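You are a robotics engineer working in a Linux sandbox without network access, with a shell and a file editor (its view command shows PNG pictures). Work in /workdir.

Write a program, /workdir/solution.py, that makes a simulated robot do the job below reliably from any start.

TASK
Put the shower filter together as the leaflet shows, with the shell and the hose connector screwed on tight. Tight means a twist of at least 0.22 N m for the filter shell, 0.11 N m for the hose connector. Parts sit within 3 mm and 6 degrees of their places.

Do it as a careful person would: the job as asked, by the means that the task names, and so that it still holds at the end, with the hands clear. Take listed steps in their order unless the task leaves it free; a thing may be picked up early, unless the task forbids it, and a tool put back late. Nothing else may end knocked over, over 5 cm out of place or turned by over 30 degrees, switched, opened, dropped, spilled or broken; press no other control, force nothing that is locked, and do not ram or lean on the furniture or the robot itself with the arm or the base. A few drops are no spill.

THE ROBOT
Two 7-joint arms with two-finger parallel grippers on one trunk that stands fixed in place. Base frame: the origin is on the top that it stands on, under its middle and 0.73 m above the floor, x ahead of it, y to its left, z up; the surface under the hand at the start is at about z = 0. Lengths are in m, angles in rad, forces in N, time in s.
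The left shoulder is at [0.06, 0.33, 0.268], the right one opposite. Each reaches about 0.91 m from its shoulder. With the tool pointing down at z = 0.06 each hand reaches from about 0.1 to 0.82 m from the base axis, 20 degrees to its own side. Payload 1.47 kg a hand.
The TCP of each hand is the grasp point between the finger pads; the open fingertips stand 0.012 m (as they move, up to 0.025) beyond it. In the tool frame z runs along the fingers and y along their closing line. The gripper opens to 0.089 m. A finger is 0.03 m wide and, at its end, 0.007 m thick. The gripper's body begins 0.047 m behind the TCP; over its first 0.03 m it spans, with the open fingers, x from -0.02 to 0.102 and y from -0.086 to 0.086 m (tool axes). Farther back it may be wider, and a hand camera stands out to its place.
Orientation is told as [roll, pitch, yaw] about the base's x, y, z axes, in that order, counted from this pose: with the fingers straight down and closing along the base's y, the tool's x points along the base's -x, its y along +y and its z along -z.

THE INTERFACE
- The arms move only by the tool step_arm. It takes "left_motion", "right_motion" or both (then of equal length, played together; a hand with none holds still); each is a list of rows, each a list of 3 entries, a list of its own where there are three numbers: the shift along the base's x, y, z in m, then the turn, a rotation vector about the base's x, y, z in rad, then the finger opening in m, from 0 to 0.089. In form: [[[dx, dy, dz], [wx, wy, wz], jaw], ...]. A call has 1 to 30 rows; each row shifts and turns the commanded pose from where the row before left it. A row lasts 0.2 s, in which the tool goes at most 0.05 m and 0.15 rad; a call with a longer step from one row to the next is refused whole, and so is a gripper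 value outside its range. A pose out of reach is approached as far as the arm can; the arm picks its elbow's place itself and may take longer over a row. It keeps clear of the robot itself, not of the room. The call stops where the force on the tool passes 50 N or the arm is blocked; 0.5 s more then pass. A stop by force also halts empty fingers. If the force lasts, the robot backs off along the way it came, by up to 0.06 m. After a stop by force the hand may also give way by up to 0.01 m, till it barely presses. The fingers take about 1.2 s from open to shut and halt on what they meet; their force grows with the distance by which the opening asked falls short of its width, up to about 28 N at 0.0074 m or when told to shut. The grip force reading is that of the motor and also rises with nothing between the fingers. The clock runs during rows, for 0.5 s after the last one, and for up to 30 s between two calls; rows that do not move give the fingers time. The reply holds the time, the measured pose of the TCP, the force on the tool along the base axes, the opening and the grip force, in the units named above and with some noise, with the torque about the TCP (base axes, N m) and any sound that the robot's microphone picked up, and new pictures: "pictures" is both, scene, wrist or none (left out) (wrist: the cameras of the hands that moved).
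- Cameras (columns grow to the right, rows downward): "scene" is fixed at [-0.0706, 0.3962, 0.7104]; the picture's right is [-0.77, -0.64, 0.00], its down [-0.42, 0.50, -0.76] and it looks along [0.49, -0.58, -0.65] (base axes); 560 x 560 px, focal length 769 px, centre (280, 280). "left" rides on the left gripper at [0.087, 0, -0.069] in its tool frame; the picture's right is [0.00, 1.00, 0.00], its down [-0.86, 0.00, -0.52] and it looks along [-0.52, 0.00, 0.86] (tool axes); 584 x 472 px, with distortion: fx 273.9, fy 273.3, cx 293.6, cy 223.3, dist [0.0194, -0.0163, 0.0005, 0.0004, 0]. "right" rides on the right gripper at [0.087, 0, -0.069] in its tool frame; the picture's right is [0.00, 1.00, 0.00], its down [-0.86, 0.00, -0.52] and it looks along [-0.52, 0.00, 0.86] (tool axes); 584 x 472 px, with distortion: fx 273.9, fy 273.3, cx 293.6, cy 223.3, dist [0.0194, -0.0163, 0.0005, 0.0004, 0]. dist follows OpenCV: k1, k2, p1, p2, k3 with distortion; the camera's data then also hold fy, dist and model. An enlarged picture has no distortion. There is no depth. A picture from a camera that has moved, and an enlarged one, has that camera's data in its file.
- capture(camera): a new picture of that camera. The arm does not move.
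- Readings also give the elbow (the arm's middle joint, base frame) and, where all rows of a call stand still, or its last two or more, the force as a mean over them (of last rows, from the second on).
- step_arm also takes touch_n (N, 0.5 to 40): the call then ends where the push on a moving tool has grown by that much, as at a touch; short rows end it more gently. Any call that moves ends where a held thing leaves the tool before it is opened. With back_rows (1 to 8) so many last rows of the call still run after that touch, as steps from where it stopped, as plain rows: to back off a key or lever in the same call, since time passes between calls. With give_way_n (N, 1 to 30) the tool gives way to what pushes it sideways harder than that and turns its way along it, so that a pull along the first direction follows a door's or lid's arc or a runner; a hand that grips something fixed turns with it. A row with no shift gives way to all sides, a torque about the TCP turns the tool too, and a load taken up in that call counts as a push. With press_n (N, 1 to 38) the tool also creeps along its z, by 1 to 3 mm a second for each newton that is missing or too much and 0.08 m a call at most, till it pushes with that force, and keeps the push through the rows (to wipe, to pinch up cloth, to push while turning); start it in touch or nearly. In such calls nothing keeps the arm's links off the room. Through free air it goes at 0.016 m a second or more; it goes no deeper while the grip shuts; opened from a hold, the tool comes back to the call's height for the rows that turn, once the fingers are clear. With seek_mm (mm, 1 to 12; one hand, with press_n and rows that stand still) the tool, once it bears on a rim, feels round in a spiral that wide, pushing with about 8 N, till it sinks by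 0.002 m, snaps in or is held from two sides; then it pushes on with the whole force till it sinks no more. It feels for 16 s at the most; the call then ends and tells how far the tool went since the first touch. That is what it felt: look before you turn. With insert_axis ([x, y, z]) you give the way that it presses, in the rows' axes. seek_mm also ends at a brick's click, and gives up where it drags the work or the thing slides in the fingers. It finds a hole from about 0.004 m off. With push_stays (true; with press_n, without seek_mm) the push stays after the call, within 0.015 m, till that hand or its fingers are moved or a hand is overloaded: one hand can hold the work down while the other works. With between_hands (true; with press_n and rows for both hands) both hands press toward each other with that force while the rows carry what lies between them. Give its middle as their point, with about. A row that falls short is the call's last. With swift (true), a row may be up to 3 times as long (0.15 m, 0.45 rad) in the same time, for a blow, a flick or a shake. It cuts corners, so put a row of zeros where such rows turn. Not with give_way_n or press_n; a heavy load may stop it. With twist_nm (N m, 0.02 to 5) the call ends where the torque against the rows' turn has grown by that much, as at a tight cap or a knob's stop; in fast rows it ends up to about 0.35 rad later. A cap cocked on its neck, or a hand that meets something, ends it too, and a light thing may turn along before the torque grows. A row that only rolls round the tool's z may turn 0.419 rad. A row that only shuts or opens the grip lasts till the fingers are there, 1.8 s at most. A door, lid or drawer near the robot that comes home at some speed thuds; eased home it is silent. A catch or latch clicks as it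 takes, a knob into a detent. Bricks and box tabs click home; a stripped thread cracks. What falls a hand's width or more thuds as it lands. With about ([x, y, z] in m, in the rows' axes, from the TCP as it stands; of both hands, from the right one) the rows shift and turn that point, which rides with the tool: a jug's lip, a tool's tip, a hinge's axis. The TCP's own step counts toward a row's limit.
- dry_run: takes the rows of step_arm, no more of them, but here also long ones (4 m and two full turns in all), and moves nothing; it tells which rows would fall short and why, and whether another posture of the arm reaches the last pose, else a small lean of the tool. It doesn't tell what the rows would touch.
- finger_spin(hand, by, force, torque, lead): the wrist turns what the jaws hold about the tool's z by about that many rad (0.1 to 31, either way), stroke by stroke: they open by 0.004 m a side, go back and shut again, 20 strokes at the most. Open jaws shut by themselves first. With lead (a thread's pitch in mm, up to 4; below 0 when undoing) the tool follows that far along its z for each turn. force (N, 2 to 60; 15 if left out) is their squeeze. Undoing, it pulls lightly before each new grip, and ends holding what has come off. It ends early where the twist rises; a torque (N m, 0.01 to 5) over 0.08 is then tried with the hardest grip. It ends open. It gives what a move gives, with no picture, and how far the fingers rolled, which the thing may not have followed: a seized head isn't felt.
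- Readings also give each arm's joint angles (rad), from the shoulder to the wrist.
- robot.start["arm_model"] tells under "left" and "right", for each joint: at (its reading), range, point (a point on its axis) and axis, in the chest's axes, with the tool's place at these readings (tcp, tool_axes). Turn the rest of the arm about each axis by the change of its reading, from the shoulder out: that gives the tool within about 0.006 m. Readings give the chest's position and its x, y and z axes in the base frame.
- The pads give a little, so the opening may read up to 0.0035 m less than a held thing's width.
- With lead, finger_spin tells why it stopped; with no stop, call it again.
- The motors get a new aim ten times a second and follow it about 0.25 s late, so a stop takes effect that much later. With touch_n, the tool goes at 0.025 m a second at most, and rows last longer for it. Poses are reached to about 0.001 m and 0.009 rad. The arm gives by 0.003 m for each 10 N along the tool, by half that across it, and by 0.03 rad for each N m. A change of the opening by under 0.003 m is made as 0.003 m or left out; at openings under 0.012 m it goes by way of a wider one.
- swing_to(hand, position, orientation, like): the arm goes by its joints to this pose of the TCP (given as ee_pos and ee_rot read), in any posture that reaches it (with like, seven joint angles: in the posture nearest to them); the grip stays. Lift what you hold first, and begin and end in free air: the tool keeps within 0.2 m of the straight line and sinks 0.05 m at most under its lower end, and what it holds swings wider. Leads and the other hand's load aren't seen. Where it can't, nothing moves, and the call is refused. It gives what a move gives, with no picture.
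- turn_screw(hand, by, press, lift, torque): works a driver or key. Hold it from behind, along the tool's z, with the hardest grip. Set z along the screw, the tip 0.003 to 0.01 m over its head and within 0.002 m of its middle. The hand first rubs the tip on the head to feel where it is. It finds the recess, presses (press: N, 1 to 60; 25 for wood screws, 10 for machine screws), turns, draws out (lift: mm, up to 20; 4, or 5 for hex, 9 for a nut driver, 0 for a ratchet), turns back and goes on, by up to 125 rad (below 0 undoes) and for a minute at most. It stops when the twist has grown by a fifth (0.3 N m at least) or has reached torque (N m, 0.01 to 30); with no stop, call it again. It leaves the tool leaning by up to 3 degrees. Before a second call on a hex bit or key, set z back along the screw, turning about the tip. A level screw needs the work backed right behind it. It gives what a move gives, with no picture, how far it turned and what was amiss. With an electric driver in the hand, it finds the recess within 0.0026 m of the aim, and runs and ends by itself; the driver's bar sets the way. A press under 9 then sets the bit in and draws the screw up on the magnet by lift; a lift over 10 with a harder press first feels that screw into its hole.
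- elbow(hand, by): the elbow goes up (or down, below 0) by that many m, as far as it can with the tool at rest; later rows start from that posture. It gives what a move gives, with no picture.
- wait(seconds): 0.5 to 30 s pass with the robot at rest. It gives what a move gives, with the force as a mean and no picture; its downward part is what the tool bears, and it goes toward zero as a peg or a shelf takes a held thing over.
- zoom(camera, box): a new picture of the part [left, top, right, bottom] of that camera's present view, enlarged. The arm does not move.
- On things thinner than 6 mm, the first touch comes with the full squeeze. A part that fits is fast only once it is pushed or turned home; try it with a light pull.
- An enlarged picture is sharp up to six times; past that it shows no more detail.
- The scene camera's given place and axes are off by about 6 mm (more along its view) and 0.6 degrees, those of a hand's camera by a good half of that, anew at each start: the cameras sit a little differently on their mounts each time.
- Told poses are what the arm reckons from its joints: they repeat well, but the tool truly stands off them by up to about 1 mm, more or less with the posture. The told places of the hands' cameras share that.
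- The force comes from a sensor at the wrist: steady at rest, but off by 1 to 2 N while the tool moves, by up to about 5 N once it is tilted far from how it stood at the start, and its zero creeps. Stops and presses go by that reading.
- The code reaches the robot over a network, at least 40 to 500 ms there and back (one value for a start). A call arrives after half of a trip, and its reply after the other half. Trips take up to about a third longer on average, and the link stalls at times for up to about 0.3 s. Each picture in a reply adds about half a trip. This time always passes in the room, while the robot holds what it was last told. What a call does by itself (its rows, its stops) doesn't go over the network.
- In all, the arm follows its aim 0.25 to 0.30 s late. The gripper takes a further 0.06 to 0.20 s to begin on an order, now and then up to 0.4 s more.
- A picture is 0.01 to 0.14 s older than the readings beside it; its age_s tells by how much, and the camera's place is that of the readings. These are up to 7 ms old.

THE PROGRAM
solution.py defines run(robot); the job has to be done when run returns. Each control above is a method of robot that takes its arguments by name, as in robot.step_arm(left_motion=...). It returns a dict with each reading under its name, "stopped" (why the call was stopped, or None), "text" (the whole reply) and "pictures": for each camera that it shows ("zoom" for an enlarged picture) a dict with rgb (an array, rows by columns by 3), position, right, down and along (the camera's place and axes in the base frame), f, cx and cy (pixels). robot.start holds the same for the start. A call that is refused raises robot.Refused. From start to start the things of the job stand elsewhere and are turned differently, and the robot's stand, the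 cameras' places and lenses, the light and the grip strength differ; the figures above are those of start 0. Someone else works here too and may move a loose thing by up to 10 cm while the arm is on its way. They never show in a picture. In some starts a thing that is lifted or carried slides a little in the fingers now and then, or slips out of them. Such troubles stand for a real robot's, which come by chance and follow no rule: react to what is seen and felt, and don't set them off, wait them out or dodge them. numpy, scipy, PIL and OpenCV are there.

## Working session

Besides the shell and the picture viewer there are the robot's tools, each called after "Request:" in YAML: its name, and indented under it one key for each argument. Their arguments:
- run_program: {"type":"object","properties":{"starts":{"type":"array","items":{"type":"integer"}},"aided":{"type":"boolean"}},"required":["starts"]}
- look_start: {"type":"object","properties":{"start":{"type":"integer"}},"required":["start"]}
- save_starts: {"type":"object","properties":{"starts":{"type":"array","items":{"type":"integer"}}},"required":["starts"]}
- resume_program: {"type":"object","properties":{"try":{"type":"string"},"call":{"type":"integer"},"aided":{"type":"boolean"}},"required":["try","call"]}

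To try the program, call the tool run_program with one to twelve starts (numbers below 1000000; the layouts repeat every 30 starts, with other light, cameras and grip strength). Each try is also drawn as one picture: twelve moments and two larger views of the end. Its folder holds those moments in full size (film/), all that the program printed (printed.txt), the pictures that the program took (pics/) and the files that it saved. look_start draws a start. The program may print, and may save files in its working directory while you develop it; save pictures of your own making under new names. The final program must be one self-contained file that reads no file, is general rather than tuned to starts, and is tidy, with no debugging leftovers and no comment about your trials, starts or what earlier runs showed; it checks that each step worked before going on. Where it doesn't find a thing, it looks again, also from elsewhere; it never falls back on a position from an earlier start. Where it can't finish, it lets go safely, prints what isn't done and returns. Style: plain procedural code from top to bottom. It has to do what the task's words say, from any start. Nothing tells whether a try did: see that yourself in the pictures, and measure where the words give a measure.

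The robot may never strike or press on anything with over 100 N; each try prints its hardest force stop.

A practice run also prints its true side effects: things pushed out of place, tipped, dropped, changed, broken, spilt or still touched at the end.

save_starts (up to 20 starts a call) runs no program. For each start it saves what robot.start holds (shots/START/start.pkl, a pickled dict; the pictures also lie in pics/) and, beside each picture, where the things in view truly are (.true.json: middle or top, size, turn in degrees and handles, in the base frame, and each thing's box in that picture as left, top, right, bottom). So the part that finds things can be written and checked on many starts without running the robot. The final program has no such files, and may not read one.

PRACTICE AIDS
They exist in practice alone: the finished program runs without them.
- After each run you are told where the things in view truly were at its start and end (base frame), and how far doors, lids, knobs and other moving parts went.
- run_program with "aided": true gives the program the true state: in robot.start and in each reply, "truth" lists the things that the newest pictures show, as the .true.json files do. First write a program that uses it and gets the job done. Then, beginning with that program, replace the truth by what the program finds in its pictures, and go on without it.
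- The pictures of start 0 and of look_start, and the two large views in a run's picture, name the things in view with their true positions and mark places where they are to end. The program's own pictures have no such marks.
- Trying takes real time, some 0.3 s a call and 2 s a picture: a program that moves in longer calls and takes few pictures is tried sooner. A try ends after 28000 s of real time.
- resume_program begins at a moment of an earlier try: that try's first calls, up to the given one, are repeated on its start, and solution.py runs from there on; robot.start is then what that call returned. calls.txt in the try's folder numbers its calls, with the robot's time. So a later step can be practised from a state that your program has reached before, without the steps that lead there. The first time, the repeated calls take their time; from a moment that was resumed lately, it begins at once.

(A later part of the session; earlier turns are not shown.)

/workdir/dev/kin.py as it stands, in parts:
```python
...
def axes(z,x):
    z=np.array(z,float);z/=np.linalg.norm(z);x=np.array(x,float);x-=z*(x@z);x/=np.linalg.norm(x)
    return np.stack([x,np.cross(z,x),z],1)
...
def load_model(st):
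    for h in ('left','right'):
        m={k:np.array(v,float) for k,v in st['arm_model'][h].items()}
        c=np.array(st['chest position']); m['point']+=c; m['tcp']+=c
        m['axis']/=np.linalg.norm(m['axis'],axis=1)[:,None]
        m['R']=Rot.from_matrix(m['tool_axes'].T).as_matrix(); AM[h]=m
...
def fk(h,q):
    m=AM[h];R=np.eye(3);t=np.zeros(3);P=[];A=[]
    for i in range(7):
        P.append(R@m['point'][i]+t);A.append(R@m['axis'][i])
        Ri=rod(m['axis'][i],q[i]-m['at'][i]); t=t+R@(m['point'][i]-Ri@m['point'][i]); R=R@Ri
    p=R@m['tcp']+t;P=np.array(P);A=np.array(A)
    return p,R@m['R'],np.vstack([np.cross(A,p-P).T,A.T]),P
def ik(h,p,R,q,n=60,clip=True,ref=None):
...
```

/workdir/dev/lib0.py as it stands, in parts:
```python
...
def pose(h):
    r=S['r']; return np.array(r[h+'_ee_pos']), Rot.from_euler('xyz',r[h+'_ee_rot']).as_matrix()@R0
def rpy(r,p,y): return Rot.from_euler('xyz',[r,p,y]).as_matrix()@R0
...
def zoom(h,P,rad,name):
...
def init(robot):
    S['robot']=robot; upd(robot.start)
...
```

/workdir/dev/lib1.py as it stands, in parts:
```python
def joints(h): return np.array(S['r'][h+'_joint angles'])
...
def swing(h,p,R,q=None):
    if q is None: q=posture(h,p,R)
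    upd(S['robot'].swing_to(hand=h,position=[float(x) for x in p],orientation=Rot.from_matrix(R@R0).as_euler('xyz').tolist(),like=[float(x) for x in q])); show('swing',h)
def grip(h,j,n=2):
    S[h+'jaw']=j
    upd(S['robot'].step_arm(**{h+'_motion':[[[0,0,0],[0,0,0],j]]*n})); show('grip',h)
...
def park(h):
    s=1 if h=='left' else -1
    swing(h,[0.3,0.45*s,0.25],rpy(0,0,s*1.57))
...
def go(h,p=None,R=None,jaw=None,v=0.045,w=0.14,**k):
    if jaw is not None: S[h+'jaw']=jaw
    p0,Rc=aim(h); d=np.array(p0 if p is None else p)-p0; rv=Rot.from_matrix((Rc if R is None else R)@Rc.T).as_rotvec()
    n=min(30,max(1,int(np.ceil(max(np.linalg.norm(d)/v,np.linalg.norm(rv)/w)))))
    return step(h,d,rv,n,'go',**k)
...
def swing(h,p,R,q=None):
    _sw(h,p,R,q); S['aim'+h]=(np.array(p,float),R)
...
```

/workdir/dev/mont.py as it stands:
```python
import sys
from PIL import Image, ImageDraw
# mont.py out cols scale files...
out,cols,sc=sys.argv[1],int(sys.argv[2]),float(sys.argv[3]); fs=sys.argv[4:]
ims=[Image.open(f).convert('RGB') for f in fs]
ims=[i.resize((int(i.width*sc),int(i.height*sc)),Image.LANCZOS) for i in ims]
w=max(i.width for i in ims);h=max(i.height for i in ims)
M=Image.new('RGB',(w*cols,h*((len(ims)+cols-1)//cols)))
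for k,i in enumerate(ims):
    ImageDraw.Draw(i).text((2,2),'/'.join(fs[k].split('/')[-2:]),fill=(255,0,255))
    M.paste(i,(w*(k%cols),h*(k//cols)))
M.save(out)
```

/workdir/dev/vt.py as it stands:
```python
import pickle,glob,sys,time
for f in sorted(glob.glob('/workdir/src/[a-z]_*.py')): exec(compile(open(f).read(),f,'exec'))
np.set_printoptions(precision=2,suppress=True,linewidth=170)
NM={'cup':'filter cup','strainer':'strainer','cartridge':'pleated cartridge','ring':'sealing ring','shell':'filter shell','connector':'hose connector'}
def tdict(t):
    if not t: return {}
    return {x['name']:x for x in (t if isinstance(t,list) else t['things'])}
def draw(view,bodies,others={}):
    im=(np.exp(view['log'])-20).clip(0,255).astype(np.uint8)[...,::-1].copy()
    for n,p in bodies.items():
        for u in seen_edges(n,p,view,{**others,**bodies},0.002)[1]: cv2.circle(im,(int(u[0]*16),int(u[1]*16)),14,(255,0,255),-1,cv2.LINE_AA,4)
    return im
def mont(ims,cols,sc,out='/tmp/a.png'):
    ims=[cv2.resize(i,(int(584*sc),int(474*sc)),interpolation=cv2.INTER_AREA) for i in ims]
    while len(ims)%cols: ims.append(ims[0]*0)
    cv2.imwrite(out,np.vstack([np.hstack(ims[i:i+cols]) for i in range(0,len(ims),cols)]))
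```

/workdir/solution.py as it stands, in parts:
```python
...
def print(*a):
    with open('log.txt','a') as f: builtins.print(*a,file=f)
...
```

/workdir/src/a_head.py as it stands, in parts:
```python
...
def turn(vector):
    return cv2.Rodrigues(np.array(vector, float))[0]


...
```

View /tmp/a.png

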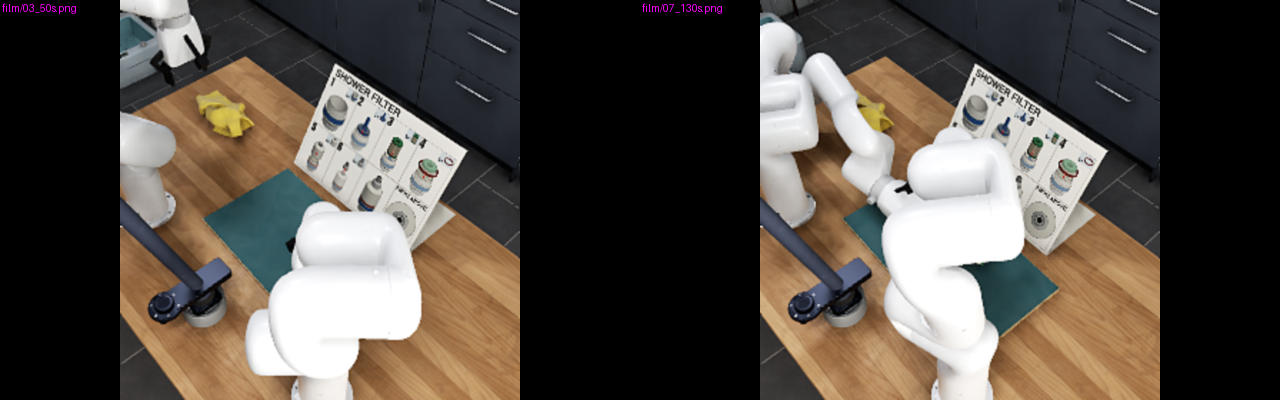

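```bash
cd /workdir && ls runs/00[4-9]*/*.png runs/01[01]*/*.png | tr '\n' ' '; for r in 004 005 006 007; do echo == $r; grep -n -i "ring" -B2 runs/${r}_start1/printed.txt | cut -c1-170 | head -24; done
```

```text
runs/004_start1/cartridge_side.png runs/004_start1/cartridge_under.png runs/004_start1/connector_side.png runs/004_start1/connector_under.png runs/004_start1/cup_side.png runs/004_start1/cup_under.png runs/004_start1/film.png runs/004_start1/g0.png runs/004_start1/g30.png runs/004_start1/g60.png runs/004_start1/g89.png runs/004_start1/gside.png runs/004_start1/leaf1.png runs/004_start1/leaf2.png runs/004_start1/leaf3.png runs/004_start1/leaf4.png runs/004_start1/ring_side.png runs/004_start1/ring_under.png runs/004_start1/shell_side.png runs/004_start1/shell_under.png runs/004_start1/strainer_side.png runs/004_start1/strainer_under.png runs/005_start1/film.png runs/005_start1/plea_in.png runs/005_start1/plea_over.png runs/005_start1/ring46.png runs/005_start1/ring49.png runs/005_start1/ring52.png runs/005_start1/ring55.png runs/005_start1/ring58.png runs/005_start1/ring61.png runs/005_start1/stra_in.png runs/005_start1/stra_over.png runs/006_start1/film.png runs/006_start1/r0.png runs/006_start1/r3.png runs/007_start1/a40.png runs/007_start1/a48.png runs/007_start1/a52.png runs/007_start1/a55.png runs/007_start1/a57.png runs/007_start1/b40.png runs/007_start1/b48.png runs/007_start1/b52.png runs/007_start1/b55.png runs/007_start1/b57.png runs/007_start1/film.png runs/008_start1/b40.png runs/008_start1/b48.png runs/008_start1/b53.png runs/008_start1/film.png runs/008_start1/w0.png runs/008_start1/w1.png runs/008_start1/w2.png runs/008_start1/w3.png runs/008_start1/w4.png runs/009_start1/film.png runs/009_start1/w0.png runs/009_start1/w1.png runs/009_start1/w2.png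 runs/009_start1/w3.png runs/009_start1/w4.png runs/009_start1/w5.png runs/010_start3/film.png runs/011_start27/film.png runs/011_start27/w0.png runs/011_start27/w1.png runs/011_start27/w2.png runs/011_start27/w3f.png runs/011_start27/w3h.png runs/011_start6/film.png runs/011_start6/w0.png runs/011_start6/w1.png runs/011_start6/w2.png == 004
125-go left t 164.7 [0.2737, 0.1478, 0.2804] [-0.017, -0.56, -1.527] F [-0.2, 0.2, -0.2] M [-0.06, -0.02, 0.01] w 0.0888 g 0.1 q [2.075, -2.018, -0.707, 2.656, -1.007, 1.
126-     ['left hand out of reach, approached as far as the arm can: row 1 (row 1: joint 2, 7 at its end (1 is at the shoulder); short by 0.025 m and 0.105 rad)']
127:{'name': 'sealing ring', 'centre': [0.203, -0.108, 0.02], 'size': [0.059, 0.059, 0.006], 'yaw': -95.0, 'tilt': 0, 'foot_top_z': [0.017, 0.023]}
128-go right t 166.8 [0.2789, -0.1043, 0.2091] [0.0, -0.471, 1.565] F [-0.5, 0.4, 1.2] M [-0.15, -0.06, -0.04] w 0.0572 g 0.1 q [2.094, -2.018, -0.981, 2.728, -1.253, 1.7
129-     ['right hand out of reach, approached as far as the arm can: row 4 (row 4: joint 2, 7 at its end (1 is at the shoulder); short by 0.003 m and 0.07 rad)']
130:{'name': 'sealing ring', 'centre': [0.203, -0.108, 0.02], 'size': [0.059, 0.059, 0.006], 'yaw': -95.0, 'tilt': 0, 'foot_top_z': [0.017, 0.023]}
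== 005
== 006
== 007
```

```bash
cd /workdir && ls runs/00[5-8]_start1 | tr '\n' ' ' | cut -c1-300; echo; cat runs/007_start1/log.txt runs/007_start1/printed.txt 2>/dev/null | cut -c1-150 | head -70; python dev/mont.py /tmp/a.png 4 0.55 runs/007_start1/{a57,a48,a40,b40}.png runs/004_start1/{g0,g89,gside}.png runs/013_start9/w2.png
```

```text
runs/005_start1: calls.txt film film.png pics plea_in.pkl plea_in.png plea_over.pkl plea_over.png printed.txt ring46.pkl ring46.png ring49.pkl ring49.png ring52.pkl ring52.png ring55.pkl ring55.png ring58.pkl ring58.png ring61.pkl ring61.png solution.py stra_in.pkl stra_in.png stra_over.pkl stra_ove

   TRUE sealing ring [0.203, -0.107, 0.02] -94.0 0
go r 86 | 203.1 -106.6 33.6 | 0.00 0.00 -0.07 |F -0.2 -0.2 0.1 |Mz 0.0 w69.6 g0
grip r 87 | 203.1 -106.6 33.6 | 0.00 0.00 -0.07 |F -0.1 -0.1 0.2 |Mz 0.0 w56.8 g1
step r 89 | 202.7 -106.9 43.4 | 0.00 0.00 -0.07 |F -0.1 -0.1 0.1 |Mz -0.01 w57.6 g2
   TRUE sealing ring [0.203, -0.107, 0.02] -94.0 0
   TRUE sealing ring [0.203, -0.107, 0.02] -93.0 0
step r 98 | 202.4 -107.6 35.5 | -0.00 0.00 -0.07 |F -1.2 -2.1 3.8 |Mz -0.03 w57.2 g1
grip r 100 | 202.4 -107.6 35.7 | -0.01 0.00 -0.07 |F -0.2 -0.1 0.2 |Mz 0.0 w70.0 g0
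   TRUE sealing ring [0.203, -0.107, 0.02] -93.0 0
go r 106 | 203.4 -106.0 33.5 | 0.01 -0.01 -0.07 |F -0.2 -0.1 0.0 |Mz 0.0 w70.0 g0
grip r 107 | 203.4 -106.0 33.6 | 0.01 -0.01 -0.07 |F -0.3 -0.2 0.7 |Mz 0.0 w55.5 g1
step r 109 | 203.1 -106.3 43.2 | 0.01 -0.01 -0.07 |F -0.1 -0.3 -0.1 |Mz 0.0 w55.2 g1
   TRUE sealing ring [0.203, -0.106, 0.02] -93.0 0
   TRUE sealing ring [0.203, -0.105, 0.02] -93.0 0
step r 119 | 203.5 -105.1 43.3 | 0.00 -0.01 -0.07 |F -8.5 -4.9 25.6 |Mz -0.06 w57.6 g9
grip r 121 | 203.6 -104.8 44.9 | -0.00 -0.01 -0.07 |F -0.3 0.0 -0.1 |Mz 0.0 w70.4 g0
   TRUE sealing ring [0.203, -0.105, 0.02] -93.0 0
go r 127 | 202.9 -105.4 28.6 | -0.00 0.01 -0.07 |F -0.7 -1.1 1.7 |Mz 0.0 w70.4 g0 stops so far: 1, the hardest at 50 N stopped in row 1 (right hand): 
grip r 129 | 203.6 -104.0 32.2 | 0.00 0.00 -0.07 |F -2.0 -2.5 12.0 |Mz 0.0 w53.6 g6 stops so far: 1, the hardest at 50 N
step r 131 | 202.4 -105.6 35.7 | 0.00 0.00 -0.07 |F -0.2 -0.2 0.0 |Mz 0.0 w50.8 g1 stops so far: 1, the hardest at 50 N stopped in row 4 (right hand):
   TRUE sealing ring [0.203, -0.106, 0.02] -92.0 0
   TRUE sealing ring [0.202, -0.106, 0.02] -92.0 0
step r 140 | 203.0 -105.0 32.2 | -0.00 0.00 -0.07 |F -2.8 -3.2 14.9 |Mz 0.0 w52.4 g4 stops so far: 1, the hardest at 50 N
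grip r 143 | 203.1 -104.9 32.6 | 0.00 0.00 -0.07 |F -0.2 0.0 0.1 |Mz 0.0 w70.0 g0 stops so far: 1, the hardest at 50 N
   TRUE sealing ring [0.203, -0.105, 0.02] -92.0 0
go r 148 | 202.6 -105.6 28.4 | 0.00 0.00 -0.07 |F -0.8 -0.3 2.0 |Mz 0.01 w70.0 g0 stops so far: 1, the hardest at 50 N
grip r 150 | 203.0 -104.3 32.6 | 0.00 0.00 -0.07 |F -2.1 -1.3 11.5 |Mz 0.02 w50.0 g4 stops so far: 1, the hardest at 50 N
step r 152 | 202.1 -106.5 34.9 | 0.00 0.00 -0.07 |F -0.3 0.0 0.2 |Mz 0.0 w46.7 g0 stops so far: 1, the hardest at 50 N stopped in row 4 (right hand): 
   TRUE sealing ring [0.202, -0.106, 0.02] -92.0 0
   TRUE sealing ring [0.202, -0.106, 0.02] -92.0 0
step r 161 | 202.3 -105.2 32.7 | -0.01 0.00 -0.07 |F -4.5 -4.0 19.7 |Mz -0.02 w48.8 g5 stops so far: 1, the hardest at 50 N
grip r 163 | 202.3 -104.9 33.4 | -0.01 0.00 -0.07 |F -0.2 -0.2 0.1 |Mz 0.0 w69.6 g0 stops so far: 1, the hardest at 50 N
   TRUE sealing ring [0.202, -0.105, 0.02] -92.0 0
go r 169 | 201.5 -106.2 28.6 | 0.00 -0.00 -0.07 |F -1.0 -0.1 5.0 |Mz -0.03 w70.0 g1 stops so far: 1, the hardest at 50 N
grip r 171 | 202.1 -105.1 33.7 | 0.00 0.00 -0.07 |F -3.8 -5.0 21.3 |Mz 0.01 w43.6 g12 stops so far: 1, the hardest at 50 N
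step r 174 | 201.6 -106.2 36.9 | 0.00 0.00 -0.07 |F -0.2 0.3 0.6 |Mz 0.0 w40.4 g1 stops so far: 1, the hardest at 50 N stopped in row 4 (right hand): 
   TRUE sealing ring [0.202, -0.106, 0.02] -91.0 0
   TRUE sealing ring [0.202, -0.106, 0.02] -91.0 0
step r 183 | 201.8 -105.5 33.7 | -0.00 0.00 -0.07 |F -3.3 -4.7 17.8 |Mz 0.01 w41.3 g5 stops so far: 1, the hardest at 50 N
grip r 185 | 201.7 -105.5 34.1 | 0.00 0.00 -0.07 |F -0.2 -0.2 0.2 |Mz 0.01 w70.0 g0 stops so far: 1, the hardest at 50 N
```

View /tmp/a.png

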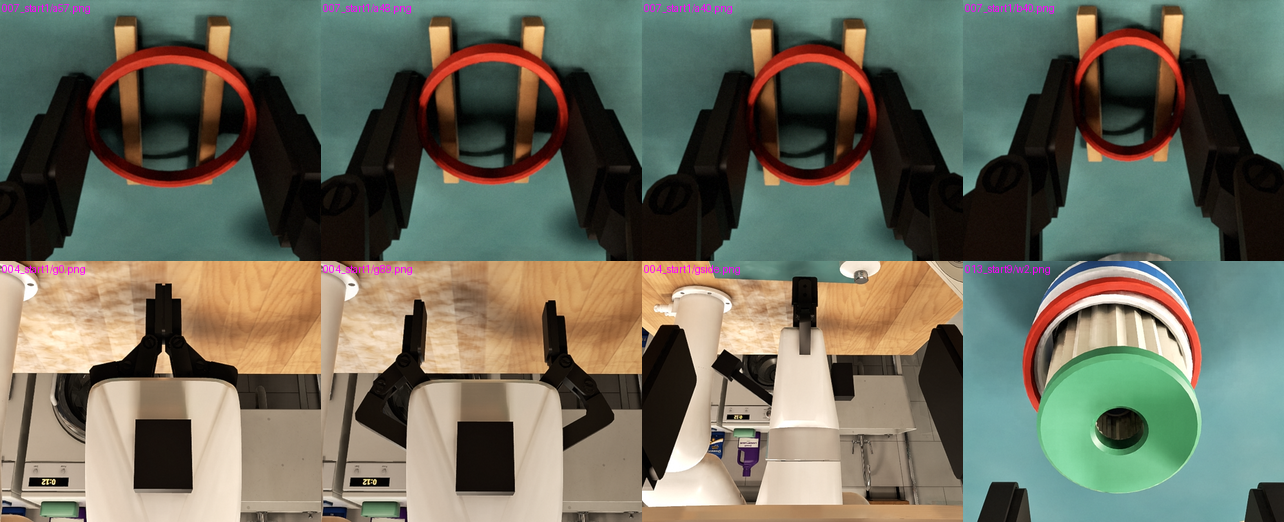

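```bash
cd /workdir && grep -n "gside\|g89\|g60" -B3 runs/004_start1/solution.py | tail -30; grep -n "^go left\|^swing left" runs/004_start1/printed.txt | cut -c1-110 | tail -12; python - <<'E'
import pickle
z=pickle.load(open('/workdir/runs/004_start1/gside.pkl','rb')); print({k:v for k,v in z.items() if k not in('rgb','truth')})
E
```

```text
76-        go('right',P-[0,0,0.05],rpy(0,0,np.pi/2)); grip('right',j)
77-        zoom('left',P,0.09,'g%d'%(j*1000))
78-    go('right',P-[0,0,0.08],rpy(0,0,0),jaw=0.06)
79:    zoom('left',P+[0,0,0.03],0.15,'gside')
45:go left t 67.3 [0.2775, 0.1556, 0.2754] [-0.002, -0.498, -1.557] F [0.0, 0.2, 0.1] M [-0.02, 0.0, 0.0] w 0.
52:go left t 78.5 [0.2771, 0.1571, 0.2763] [-0.003, -0.498, -1.557] F [0.0, 0.1, 0.1] M [-0.02, 0.0, -0.01] w 
62:go left t 88.6 [0.2761, 0.1527, 0.2758] [-0.003, -0.512, -1.552] F [0.1, 0.3, 0.3] M [-0.03, 0.02, -0.01] w
69:go left t 93.6 [0.2758, 0.1541, 0.277] [-0.003, -0.513, -1.552] F [0.1, 0.3, 0.2] M [-0.03, 0.01, -0.01] w 
78:go left t 102.5 [0.2769, 0.1559, 0.2781] [-0.01, -0.515, -1.543] F [2.4, 1.0, -1.0] M [-0.04, 0.04, 0.07] w
85:go left t 113.2 [0.2755, 0.1519, 0.278] [-0.005, -0.529, -1.54] F [-0.1, 0.3, 0.2] M [-0.03, -0.02, 0.01] w
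92:go left t 118.2 [0.2749, 0.153, 0.2792] [-0.012, -0.536, -1.536] F [-0.2, 0.3, 0.1] M [-0.05, -0.02, 0.01] 
98:go left t 126.3 [0.2747, 0.1546, 0.2798] [-0.012, -0.536, -1.538] F [-0.1, 0.3, 0.0] M [-0.06, -0.02, 0.0] 
106:go left t 138.9 [0.2745, 0.15, 0.2798] [-0.017, -0.543, -1.534] F [0.2, 0.3, 0.2] M [-0.03, 0.02, -0.02] w
113:go left t 144.0 [0.2742, 0.1519, 0.2805] [-0.012, -0.546, -1.53] F [-0.1, 0.3, 0.1] M [-0.04, -0.01, 0.0] 
125:go left t 164.7 [0.2737, 0.1478, 0.2804] [-0.017, -0.56, -1.527] F [-0.2, 0.2, -0.2] M [-0.06, -0.02, 0.01
132:go left t 169.8 [0.2736, 0.1492, 0.2815] [-0.016, -0.56, -1.527] F [-0.2, 0.2, 0.1] M [-0.03, -0.02, 0.01]
{'position': array([0.2785, 0.2684, 0.2957]), 'right': array([ 1.    ,  0.0045, -0.0047]), 'down': array([ 0.0064, -0.5316,  0.847 ]), 'along': array([ 0.0013, -0.847 , -0.5316]), 'f': 553.0, 'cx': 293.3, 'cy': 14.7, 'age_s': 0.035, 'tcp': (array([0.2793, 0.1605, 0.273 ]), array([[-5.17825110e-03,  9.99986515e-01, -3.95586726e-04],
       [ 8.93357689e-01,  4.44834372e-03, -4.49324218e-01],
       [-4.49316399e-01, -2.68011407e-03, -8.93368676e-01]]))}
```

```bash
cd /workdir && cat > dev/exp4.py <<'E'
def run(robot):
    init(robot); load_model(robot.start)
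    park('left')
    a=np.radians(-90);t=np.radians(-20)
    R=axes([np.cos(a)*np.cos(t),np.sin(a)*np.cos(t),-np.sin(t)],[0,0,1])
    ref=np.array([-0.4,1.1,0.95,2.55,2.27,0.7,2.3]); p=np.array([0.28,0.0,0.24])
    swing('right',[0.28,-0.25,0.18],rpy(0,0,3.14))
    q,e=ik('left',p,R,ref,ref=ref); swing('left',p,R,q)
    out=[]
    for yaw,j in ((3.14,0.06),(4.71,0.06),(4.71,0.02),(4.71,0.089),(3.14,0.04),(1.57,0.04)):
        go('right',None,rpy(0,0,yaw),j); grip('right',j)
        z=zoom('left',np.array([0.28,-0.25,0.27]),0.13,'g'); z['other']=pose('right'); z['jaw']=j; z['q']=joints('right'); out.append(z)
    pickle.dump(out,open('hand.pkl','wb'))
E
cat dev/lib0.py dev/kin.py dev/lib1.py dev/exp4.py > solution.py
```

```text
(no output)
```

Request:
run_program:
  starts: [4]
  aided: true

```text
start 4: the program crashed; ended at 7 s after 3 calls; force stops 0; side effects: none; picture: runs/014_start4/film.png
truly, at the start (base frame, m): filter cup middle [0.322, 0.019, 0.038], turned 75.0 degrees; strainer middle [0.278, 0.204, 0.035], turned 157.0 degrees; pleated cartridge middle [0.412, -0.081, 0.039], turned 155.0 degrees; sealing ring middle [0.263, -0.14, 0.02], turned -90.0 degrees; filter shell middle [0.418, -0.159, 0.045], turned 170.0 degrees; hose connector middle [0.452, -0.019, 0.028], turned -162.0 degrees; shower filter leaflet middle [0.593, 0.001, 0.133], turned -89.0 degrees; teal work board middle [0.318, -0.014, 0.009], turned -90.0 degrees
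truly, at the end (base frame, m): filter cup middle [0.322, 0.019, 0.038], turned 75.0 degrees; strainer middle [0.278, 0.204, 0.035], turned 157.0 degrees; pleated cartridge middle [0.412, -0.081, 0.039], turned 155.0 degrees; sealing ring middle [0.263, -0.14, 0.02], turned -90.0 degrees; filter shell middle [0.418, -0.159, 0.045], turned 170.0 degrees; hose connector middle [0.452, -0.019, 0.028], turned -162.0 degrees; teal work board middle [0.318, -0.014, 0.009], turned -90.0 degrees; face cloth middle [0.462, 0.543, 0.018], its own corners [[0.52, 0.545, 0.003], [0.496, 0.441, 0.018], [0.442, 0.421, 0.029], [0.519, 0.659, 0.003]], 29% lying open; shower filter leaflet middle [0.593, 0.001, 0.133], turned -89.0 degrees
Traceback (most recent call last):
  File "solution.py", line 147, in run
    q,e=ik('left',p,R,ref,ref=ref); swing('left',p,R,q)
                                    ~~~~~^^^^^^^^^^^^^^
  File "solution.py", line 137, in swing
    _sw(h,p,R,q); S['aim'+h]=(np.array(p,float),R)
    ~~~^^^^^^^^^
  File "solution.py", line 109, in swing
    upd(S['robot'].swing_to(hand=h,position=[float(x) for x in p],orientation=Rot.from_matrix(R@R0).as_euler('xyz').tolist(),like=[float(x) for x in q])); show('swing',h)
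        ~~~~~~~~~~~~~~~~~~~^^^^^^^^^^^^^^^^^^^^^^^^^^^^^^^^^^^^^^^^^^^^^^^^^^^^^^^^^^^^^^^^^^^^^^^^^^^^^^^^^^^^^^^^^^^^^^^^^^^^^^^^^^^^^^^^^^^^^^^^^^^^^
Refused: it found no way there; nothing moved
```

```bash
cd /workdir && cat >> dev/lib1.py <<'E'
def swingq(h,q,n=3):
    q0=joints(h)
    for i in range(1,n+1):
        qi=q0+(q-q0)*i/n; p,R,_,_=fk(h,qi); print('seg',p.round(3),qi.round(2)); swing(h,p,R,qi)
E
sed -i "s/swing('left',p,R,q)/print(q,e); swingq('left',q,4)/; s/np.radians(-20)/np.radians(-10)/" dev/exp4.py; cat dev/lib0.py dev/kin.py dev/lib1.py dev/exp4.py > solution.py
```

```text
(no output)
```

Request:
run_program:
  starts: [4]
  aided: true

```text
start 4: the program crashed; ended at 13 s after 6 calls; force stops 1, the hardest at 50 N; side effects: filter board is still touched; picture: runs/015_start4/film.png
truly, at the start (base frame, m): filter cup middle [0.322, 0.019, 0.038], turned 75.0 degrees; strainer middle [0.278, 0.204, 0.035], turned 157.0 degrees; pleated cartridge middle [0.412, -0.081, 0.039], turned 155.0 degrees; sealing ring middle [0.263, -0.14, 0.02], turned -90.0 degrees; filter shell middle [0.418, -0.159, 0.045], turned 170.0 degrees; hose connector middle [0.452, -0.019, 0.028], turned -162.0 degrees; shower filter leaflet middle [0.593, 0.001, 0.133], turned -89.0 degrees; teal work board middle [0.318, -0.014, 0.009], turned -90.0 degrees
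truly, at the end (base frame, m): filter cup middle [0.322, 0.019, 0.038], turned 75.0 degrees; strainer middle [0.278, 0.204, 0.035], turned 157.0 degrees; pleated cartridge middle [0.412, -0.081, 0.039], turned 155.0 degrees; sealing ring middle [0.263, -0.14, 0.02], turned -90.0 degrees; filter shell middle [0.418, -0.159, 0.044], turned 170.0 degrees; hose connector middle [0.452, -0.019, 0.027], turned -162.0 degrees; teal work board middle [0.317, -0.014, 0.009], turned -90.0 degrees; shower filter leaflet middle [0.593, 0.001, 0.133], turned -89.0 degrees; face cloth middle [0.462, 0.543, 0.018], its own corners [[0.52, 0.545, 0.003], [0.496, 0.441, 0.018], [0.442, 0.421, 0.029], [0.519, 0.659, 0.003]], 29% lying open
Traceback (most recent call last):
  File "solution.py", line 151, in run
    q,e=ik('left',p,R,ref,ref=ref); print(q,e); swingq('left',q,4)
                                                ~~~~~~^^^^^^^^^^^^
  File "solution.py", line 143, in swingq
    qi=q0+(q-q0)*i/n; p,R,_,_=fk(h,qi); print('seg',p.round(3),qi.round(2)); swing(h,p,R,qi)
                                                                             ~~~~~^^^^^^^^^^
  File "solution.py", line 137, in swing
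    _sw(h,p,R,q); S['aim'+h]=(np.array(p,float),R)
    ~~~^^^^^^^^^
  File "solution.py", line 109, in swing
    upd(S['robot'].swing_to(hand=h,position=[float(x) for x in p],orientation=Rot.from_matrix(R@R0).as_euler('xyz').tolist(),like=[float(x) for x in q])); show('swing',h)
        ~~~~~~~~~~~~~~~~~~~^^^^^^^^^^^^^^^^^^^^^^^^^^^^^^^^^^^^^^^^^^^^^^^^^^^^^^^^^^^^^^^^^^^^^^^^^^^^^^^^^^^^^^^^^^^^^^^^^^^^^^^^^^^^^^^^^^^^^^^^^^^^^
Refused: it found no way there; nothing moved
```

```bash
cd /workdir && cat runs/015_start4/log.txt | cut -c1-260
```

```text
swing l 2 | 299.4 450.3 249.6 | -0.00 0.00 1.57 |F -0.2 -0.4 -0.2 |Mz -0.01 w88.7 g0
swing r 7 | 280.0 -250.1 179.7 | 0.00 -0.00 3.14 |F -0.3 -0.3 0.1 |Mz 0.0 w88.7 g0
[-1.30602361  1.16436092  1.61299215  2.84992572  1.64078215  0.55294507
  3.05433   ] 0.17302814575708952
seg [0.322 0.347 0.106] [-0.65 -0.26  0.38  2.66  0.39  1.1  -0.75]
swing l 9 | 322.4 346.9 105.4 | 0.39 -0.16 2.91 |F -0.6 0.0 -0.3 |Mz 0.03 w88.7 g0
seg [0.289 0.204 0.029] [-0.87  0.21  0.79  2.72  0.81  0.92  0.52]
swing l 12 | 294.2 206.0 31.5 | -0.13 -0.86 -1.78 |F 4.4 4.7 9.2 |Mz 0.27 w90.1 g2
seg [0.267 0.061 0.082] [-1.09  0.69  1.2   2.79  1.23  0.73  1.79]
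swing l 13 | 298.4 187.4 34.8 | -0.37 -0.84 -1.42 |F -2.2 -0.3 5.0 |Mz 0.06 w88.3 g0 stops so far: 1, the hardest at 50 N stopped (left hand): the force on the tool passed its limit at 50 N (the readings are from after the stop)
seg [ 0.28 -0.    0.24] [-1.31  1.16  1.61  2.85  1.64  0.55  3.05]
```

```bash
cd /workdir && grep -n "P=" runs/004_start1/solution.py; sed -n 30,44p runs/004_start1/printed.txt | cut -c1-120; cat > /tmp/t.py <<'E'
import pickle,numpy as np,cv2,re
exec(open('dev/kin.py').read())
def proj(c,P):
    d=np.asarray(P)-c['position']; z=d@c['along']
    return np.stack([c['cx']+c['f']*(d@c['right'])/z,c['cy']+c['f']*(d@c['down'])/z],-1)
src=open('runs/004_start1/solution.py').read()
P=np.array(eval(re.search(r"P=np.array\((\[.*?\])\)",src).group(1)))
ims=[]
for n,p,R,ax in (('gside',P-[0,0,0.08],rpy(0,0,0),0),('g60',P-[0,0,0.05],rpy(0,0,np.pi/2),1)):
    z=pickle.load(open(f'runs/004_start1/{n}.pkl','rb')); s=1.5
    im=cv2.resize(((z['rgb'][...,::-1]/255.)**0.6*255).astype(np.uint8),None,fx=s,fy=s,interpolation=cv2.INTER_CUBIC)
    for a in range(-120,121,20):
        for b in range(-220,30,20):
            u=proj(z,p+R[:,ax]*a/1000+R[:,2]*b/1000)*s
            cv2.circle(im,tuple(u.astype(int)),2,(0,0,255) if a and b else (0,255,0),-1)
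            if a==120 or (a==80 and ax): cv2.putText(im,str(b),tuple(u.astype(int)),0,0.4,(255,0,0))
    ims.append(im)
cv2.imwrite('/tmp/a.png',np.hstack(ims))
E
python /tmp/t.py
```

```text
74:    P=np.array([0.28,-0.1,0.2])
go right t 48.7 [0.2856, -0.0029, 0.0697] [0.0, 0.002, 0.005] F [-0.2, -0.1, -1.0] M [0.01, -0.03, 0.01] w 0.058 g 25.6 
grip right t 50.4 [0.2856, -0.0029, 0.0698] [0.0, 0.002, 0.0] F [-0.1, -0.3, 0.2] M [0.05, -0.01, 0.0] w 0.0796 g 0.1 q 
go right t 51.8 [0.2859, -0.003, 0.1797] [0.002, 0.002, -0.002] F [-0.2, 0.0, 0.1] M [0.0, -0.03, -0.01] w 0.0796 g 0.1 
go right t 53.2 [0.3628, -0.1113, 0.1603] [0.002, 0.004, 0.0] F [-0.4, -0.1, 0.0] M [0.02, -0.06, 0.0] w 0.0796 g 0.1 q 
go right t 55.0 [0.3612, -0.1096, 0.0746] [-0.002, -0.003, 0.002] F [-0.1, -0.1, 0.2] M [0.0, -0.02, 0.0] w 0.0796 g 0.1
grip right t 56.8 [0.361, -0.1097, 0.0747] [0.0, -0.003, 0.002] F [-0.1, -0.5, 0.4] M [0.06, -0.03, 0.0] w 0.0592 g 25.5
go right t 58.1 [0.3619, -0.1109, 0.1802] [0.0, -0.003, 0.002] F [0.0, 0.0, -0.4] M [0.0, -0.01, 0.0] w 0.0592 g 25.6 q 
go right t 61.3 [0.2805, -0.0999, 0.2308] [-0.002, -0.001, 1.569] F [0.0, -0.4, -0.3] M [0.05, -0.01, 0.0] w 0.0592 g 25
go left t 62.3 [0.2786, 0.1539, 0.2739] [-0.003, -0.498, -1.557] F [0.0, 0.2, 0.0] M [-0.04, 0.01, -0.01] w 0.0888 g 0.1
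     ['left hand out of reach, approached as far as the arm can: row 1 (row 1: joint 2, 7 at its end (1 is at the should
{'name': 'filter shell', 'centre': [0.281, -0.099, 0.201], 'size': [0.059, 0.059, 0.069], 'yaw': 140.0, 'tilt': 1, 'foot
go right t 64.3 [0.2795, -0.1104, 0.2192] [-0.004, -0.477, 1.567] F [-0.5, 0.5, 0.7] M [-0.16, -0.06, -0.03] w 0.0592 g 
     ['right hand out of reach, approached as far as the arm can: row 4 (row 4: joint 2, 7 at its end (1 is at the shoul
{'name': 'filter shell', 'centre': [0.28, -0.096, 0.193], 'size': [0.059, 0.059, 0.069], 'yaw': 143.0, 'tilt': 27, 'foot
go right t 66.3 [0.2799, -0.1, 0.2307] [0.004, 0.002, 1.567] F [-0.3, 0.0, -0.3] M [-0.01, -0.04, 0.0] w 0.0592 g 25.7 q
```

View /tmp/a.png

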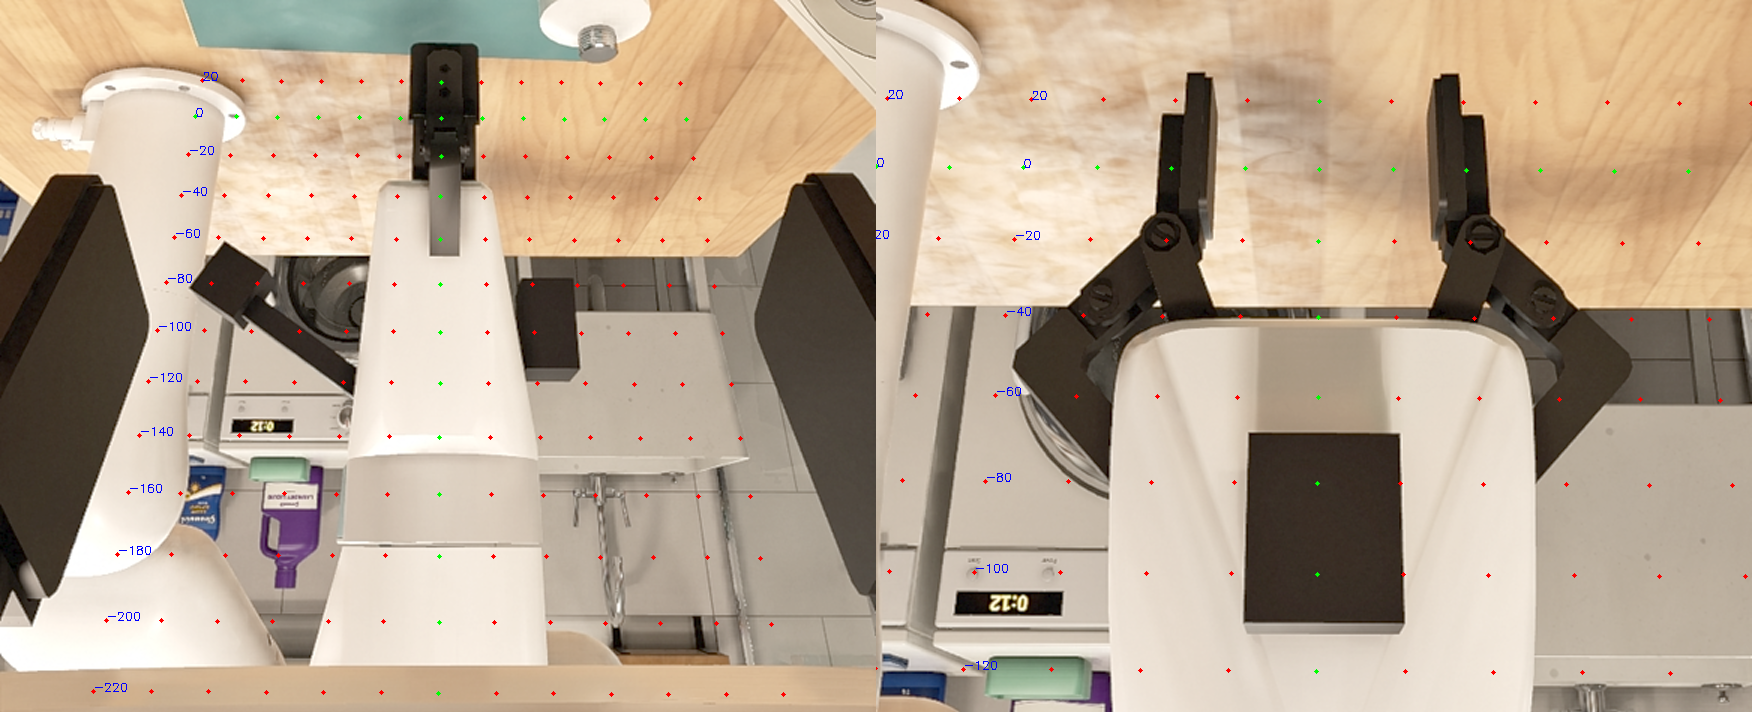

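```bash
cd /workdir && cat > /tmp/t.py <<'E'
exec(open('dev/vt.py').read())
def proj(c,P):
    d=np.asarray(P)-c['position']; z=d@c['along']
    return np.stack([c['cx']+c['f']*(d@c['right'])/z,c['cy']+c['f']*(d@c['down'])/z],-1)
ims=[]
for s in (0,24):
  pics=pickle.load(open(f'runs/012_start{s}/pics.pkl','rb'))
  print([(p['tag'],p['hand'][0]) for p in pics][:12])
  for z in pics:
    if z['tag']=='mast':
        im=z['rgb'][...,::-1].copy(); print(z['position'])
        for x,y in ((0,0),(0.05,0),(0.1,0),(-0.05,0)):
            for h in np.arange(0,0.45,0.05):
                if (np.array([x,y,h])-z['position'])@z['along']>0.02: cv2.circle(im,tuple(proj(z,[x,y,h]).astype(int)),3,(0,0,255) if x else (0,255,0),-1)
        ims.append(im)
import json
for s,c in ((1,'left'),(2,'scene')):
    st=pickle.load(open(f'shots/{s}/start.pkl','rb')); z=st['pictures'][c]; z={k:np.array(v) for k,v in z.items()}
    L=tdict(json.load(open(f'shots/{s}/pics/000_{c}.true.json')))['shower filter leaflet']
    im=z['rgb'][...,::-1].copy(); a=np.radians(L['yaw']+90); R=turn([0,0,a])
    for y in (-.21,.21):
        for x,h in ((-.0965,0),(0.0965,0),(0,.265),(.05,.265),(.0965,.265)):
            cv2.circle(im,tuple(proj(z,np.array([*L['centre'][:2],0])+R@[x,y,h]).astype(int)),4,(0,0,255) if h else (255,0,0),-1)
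    ims.append(im)
mont(ims,3,0.75)
E
python /tmp/t.py
```

```text
[('over', 'l'), ('over', 'l'), ('over', 'r'), ('over', 'r')]
[('over', 'l'), ('over', 'l'), ('over', 'r'), ('over', 'r')]
```

View /tmp/a.png

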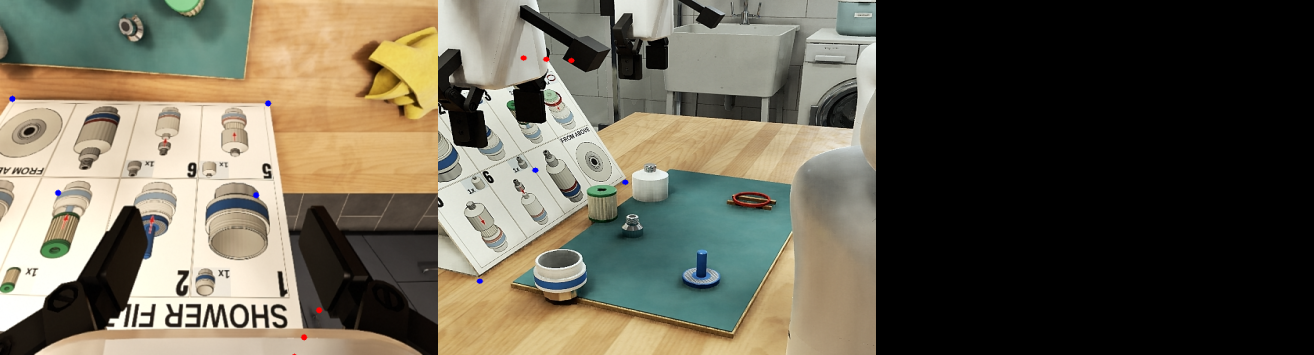

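```bash
cd /workdir && sed -i 's/for s in (0,24):/for s in (1,):/; s/for s,c in ((1,.left.),(2,.scene.)):/for s,c in ():/' /tmp/t.py && cat >> /tmp/t.py <<'E'
for r in ('012_start0','012_start17','012_start24','015_start4'):
    ims.append(cv2.imread(sorted(glob.glob(f'runs/{r}/film/*'))[0]))
mont(ims,3,0.75)
E
python /tmp/t.py
```

```text
[('over', 'r'), ('over', 'r'), ('over', 'l'), ('over', 'l'), ('mast', 'l'), ('filter cup', 'r'), ('filter cup', 'r'), ('filter cup', 'r'), ('filter cup', 'r'), ('filter cup', 'r'), ('filter cup', 'r'), ('strainer', 'r')]
[0.45 0.39 0.32]
```

View /tmp/a.png

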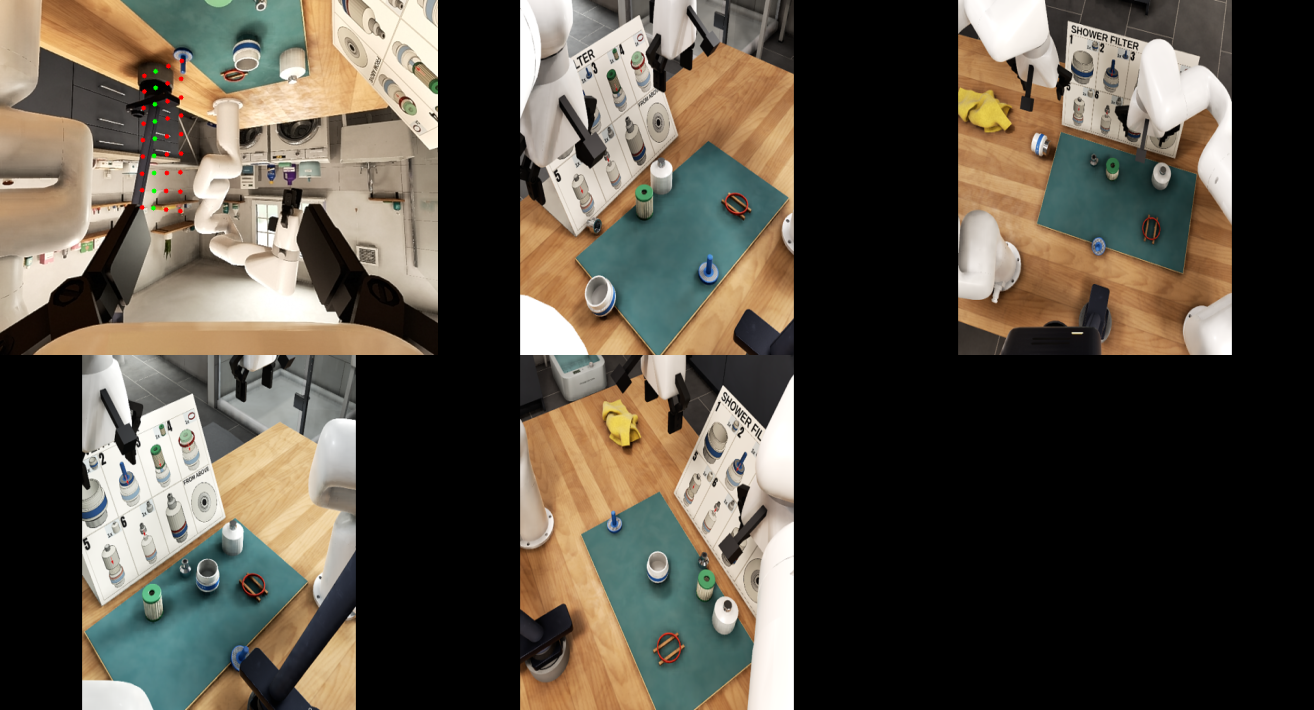

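```bash
cd /workdir && cat > /tmp/t.py <<'E'
exec(open('dev/vt.py').read())
def proj(c,P):
    d=np.asarray(P)-c['position']; z=d@c['along']
    return np.stack([c['cx']+c['f']*(d@c['right'])/z,c['cy']+c['f']*(d@c['down'])/z],-1)
ims=[]
zs=[{k:np.array(v) for k,v in pickle.load(open(f'shots/{s}/start.pkl','rb'))['pictures']['scene'].items()} for s in range(30)]
zs=[z for z in pickle.load(open(f'runs/012_start1/pics.pkl','rb')) if z['tag']=='mast']+zs
for z in zs:
    u=proj(z,[0.06,0,0.09]).astype(int)
    if u.min()<30 or u.max()>540: continue
    im=cv2.resize(((z['rgb'][...,::-1]/255.)**0.6*255).astype(np.uint8),None,fx=3,fy=3,interpolation=cv2.INTER_CUBIC)
    cs=np.array(list(itertools.product((-0.1,0.09),(-.035,.035),(.09,.11))))
    for a in cs:
        for b in cs:
            if (a!=b).sum()==1: cv2.line(im,tuple((proj(z,a)*3).astype(int)),tuple((proj(z,b)*3).astype(int)),(0,0,255),1)
    r=int(0.12*z['f']/np.linalg.norm(z['position']-[0.06,0,.09]))*3
    im=np.pad(im,((r,r),(r,r),(0,0))); ims.append(im[u[1]*3:u[1]*3+2*r,u[0]*3:u[0]*3+2*r])
print(len(ims)); mont(ims[:8],4,0.55)
E
python /tmp/t.py
```

```text
24
```

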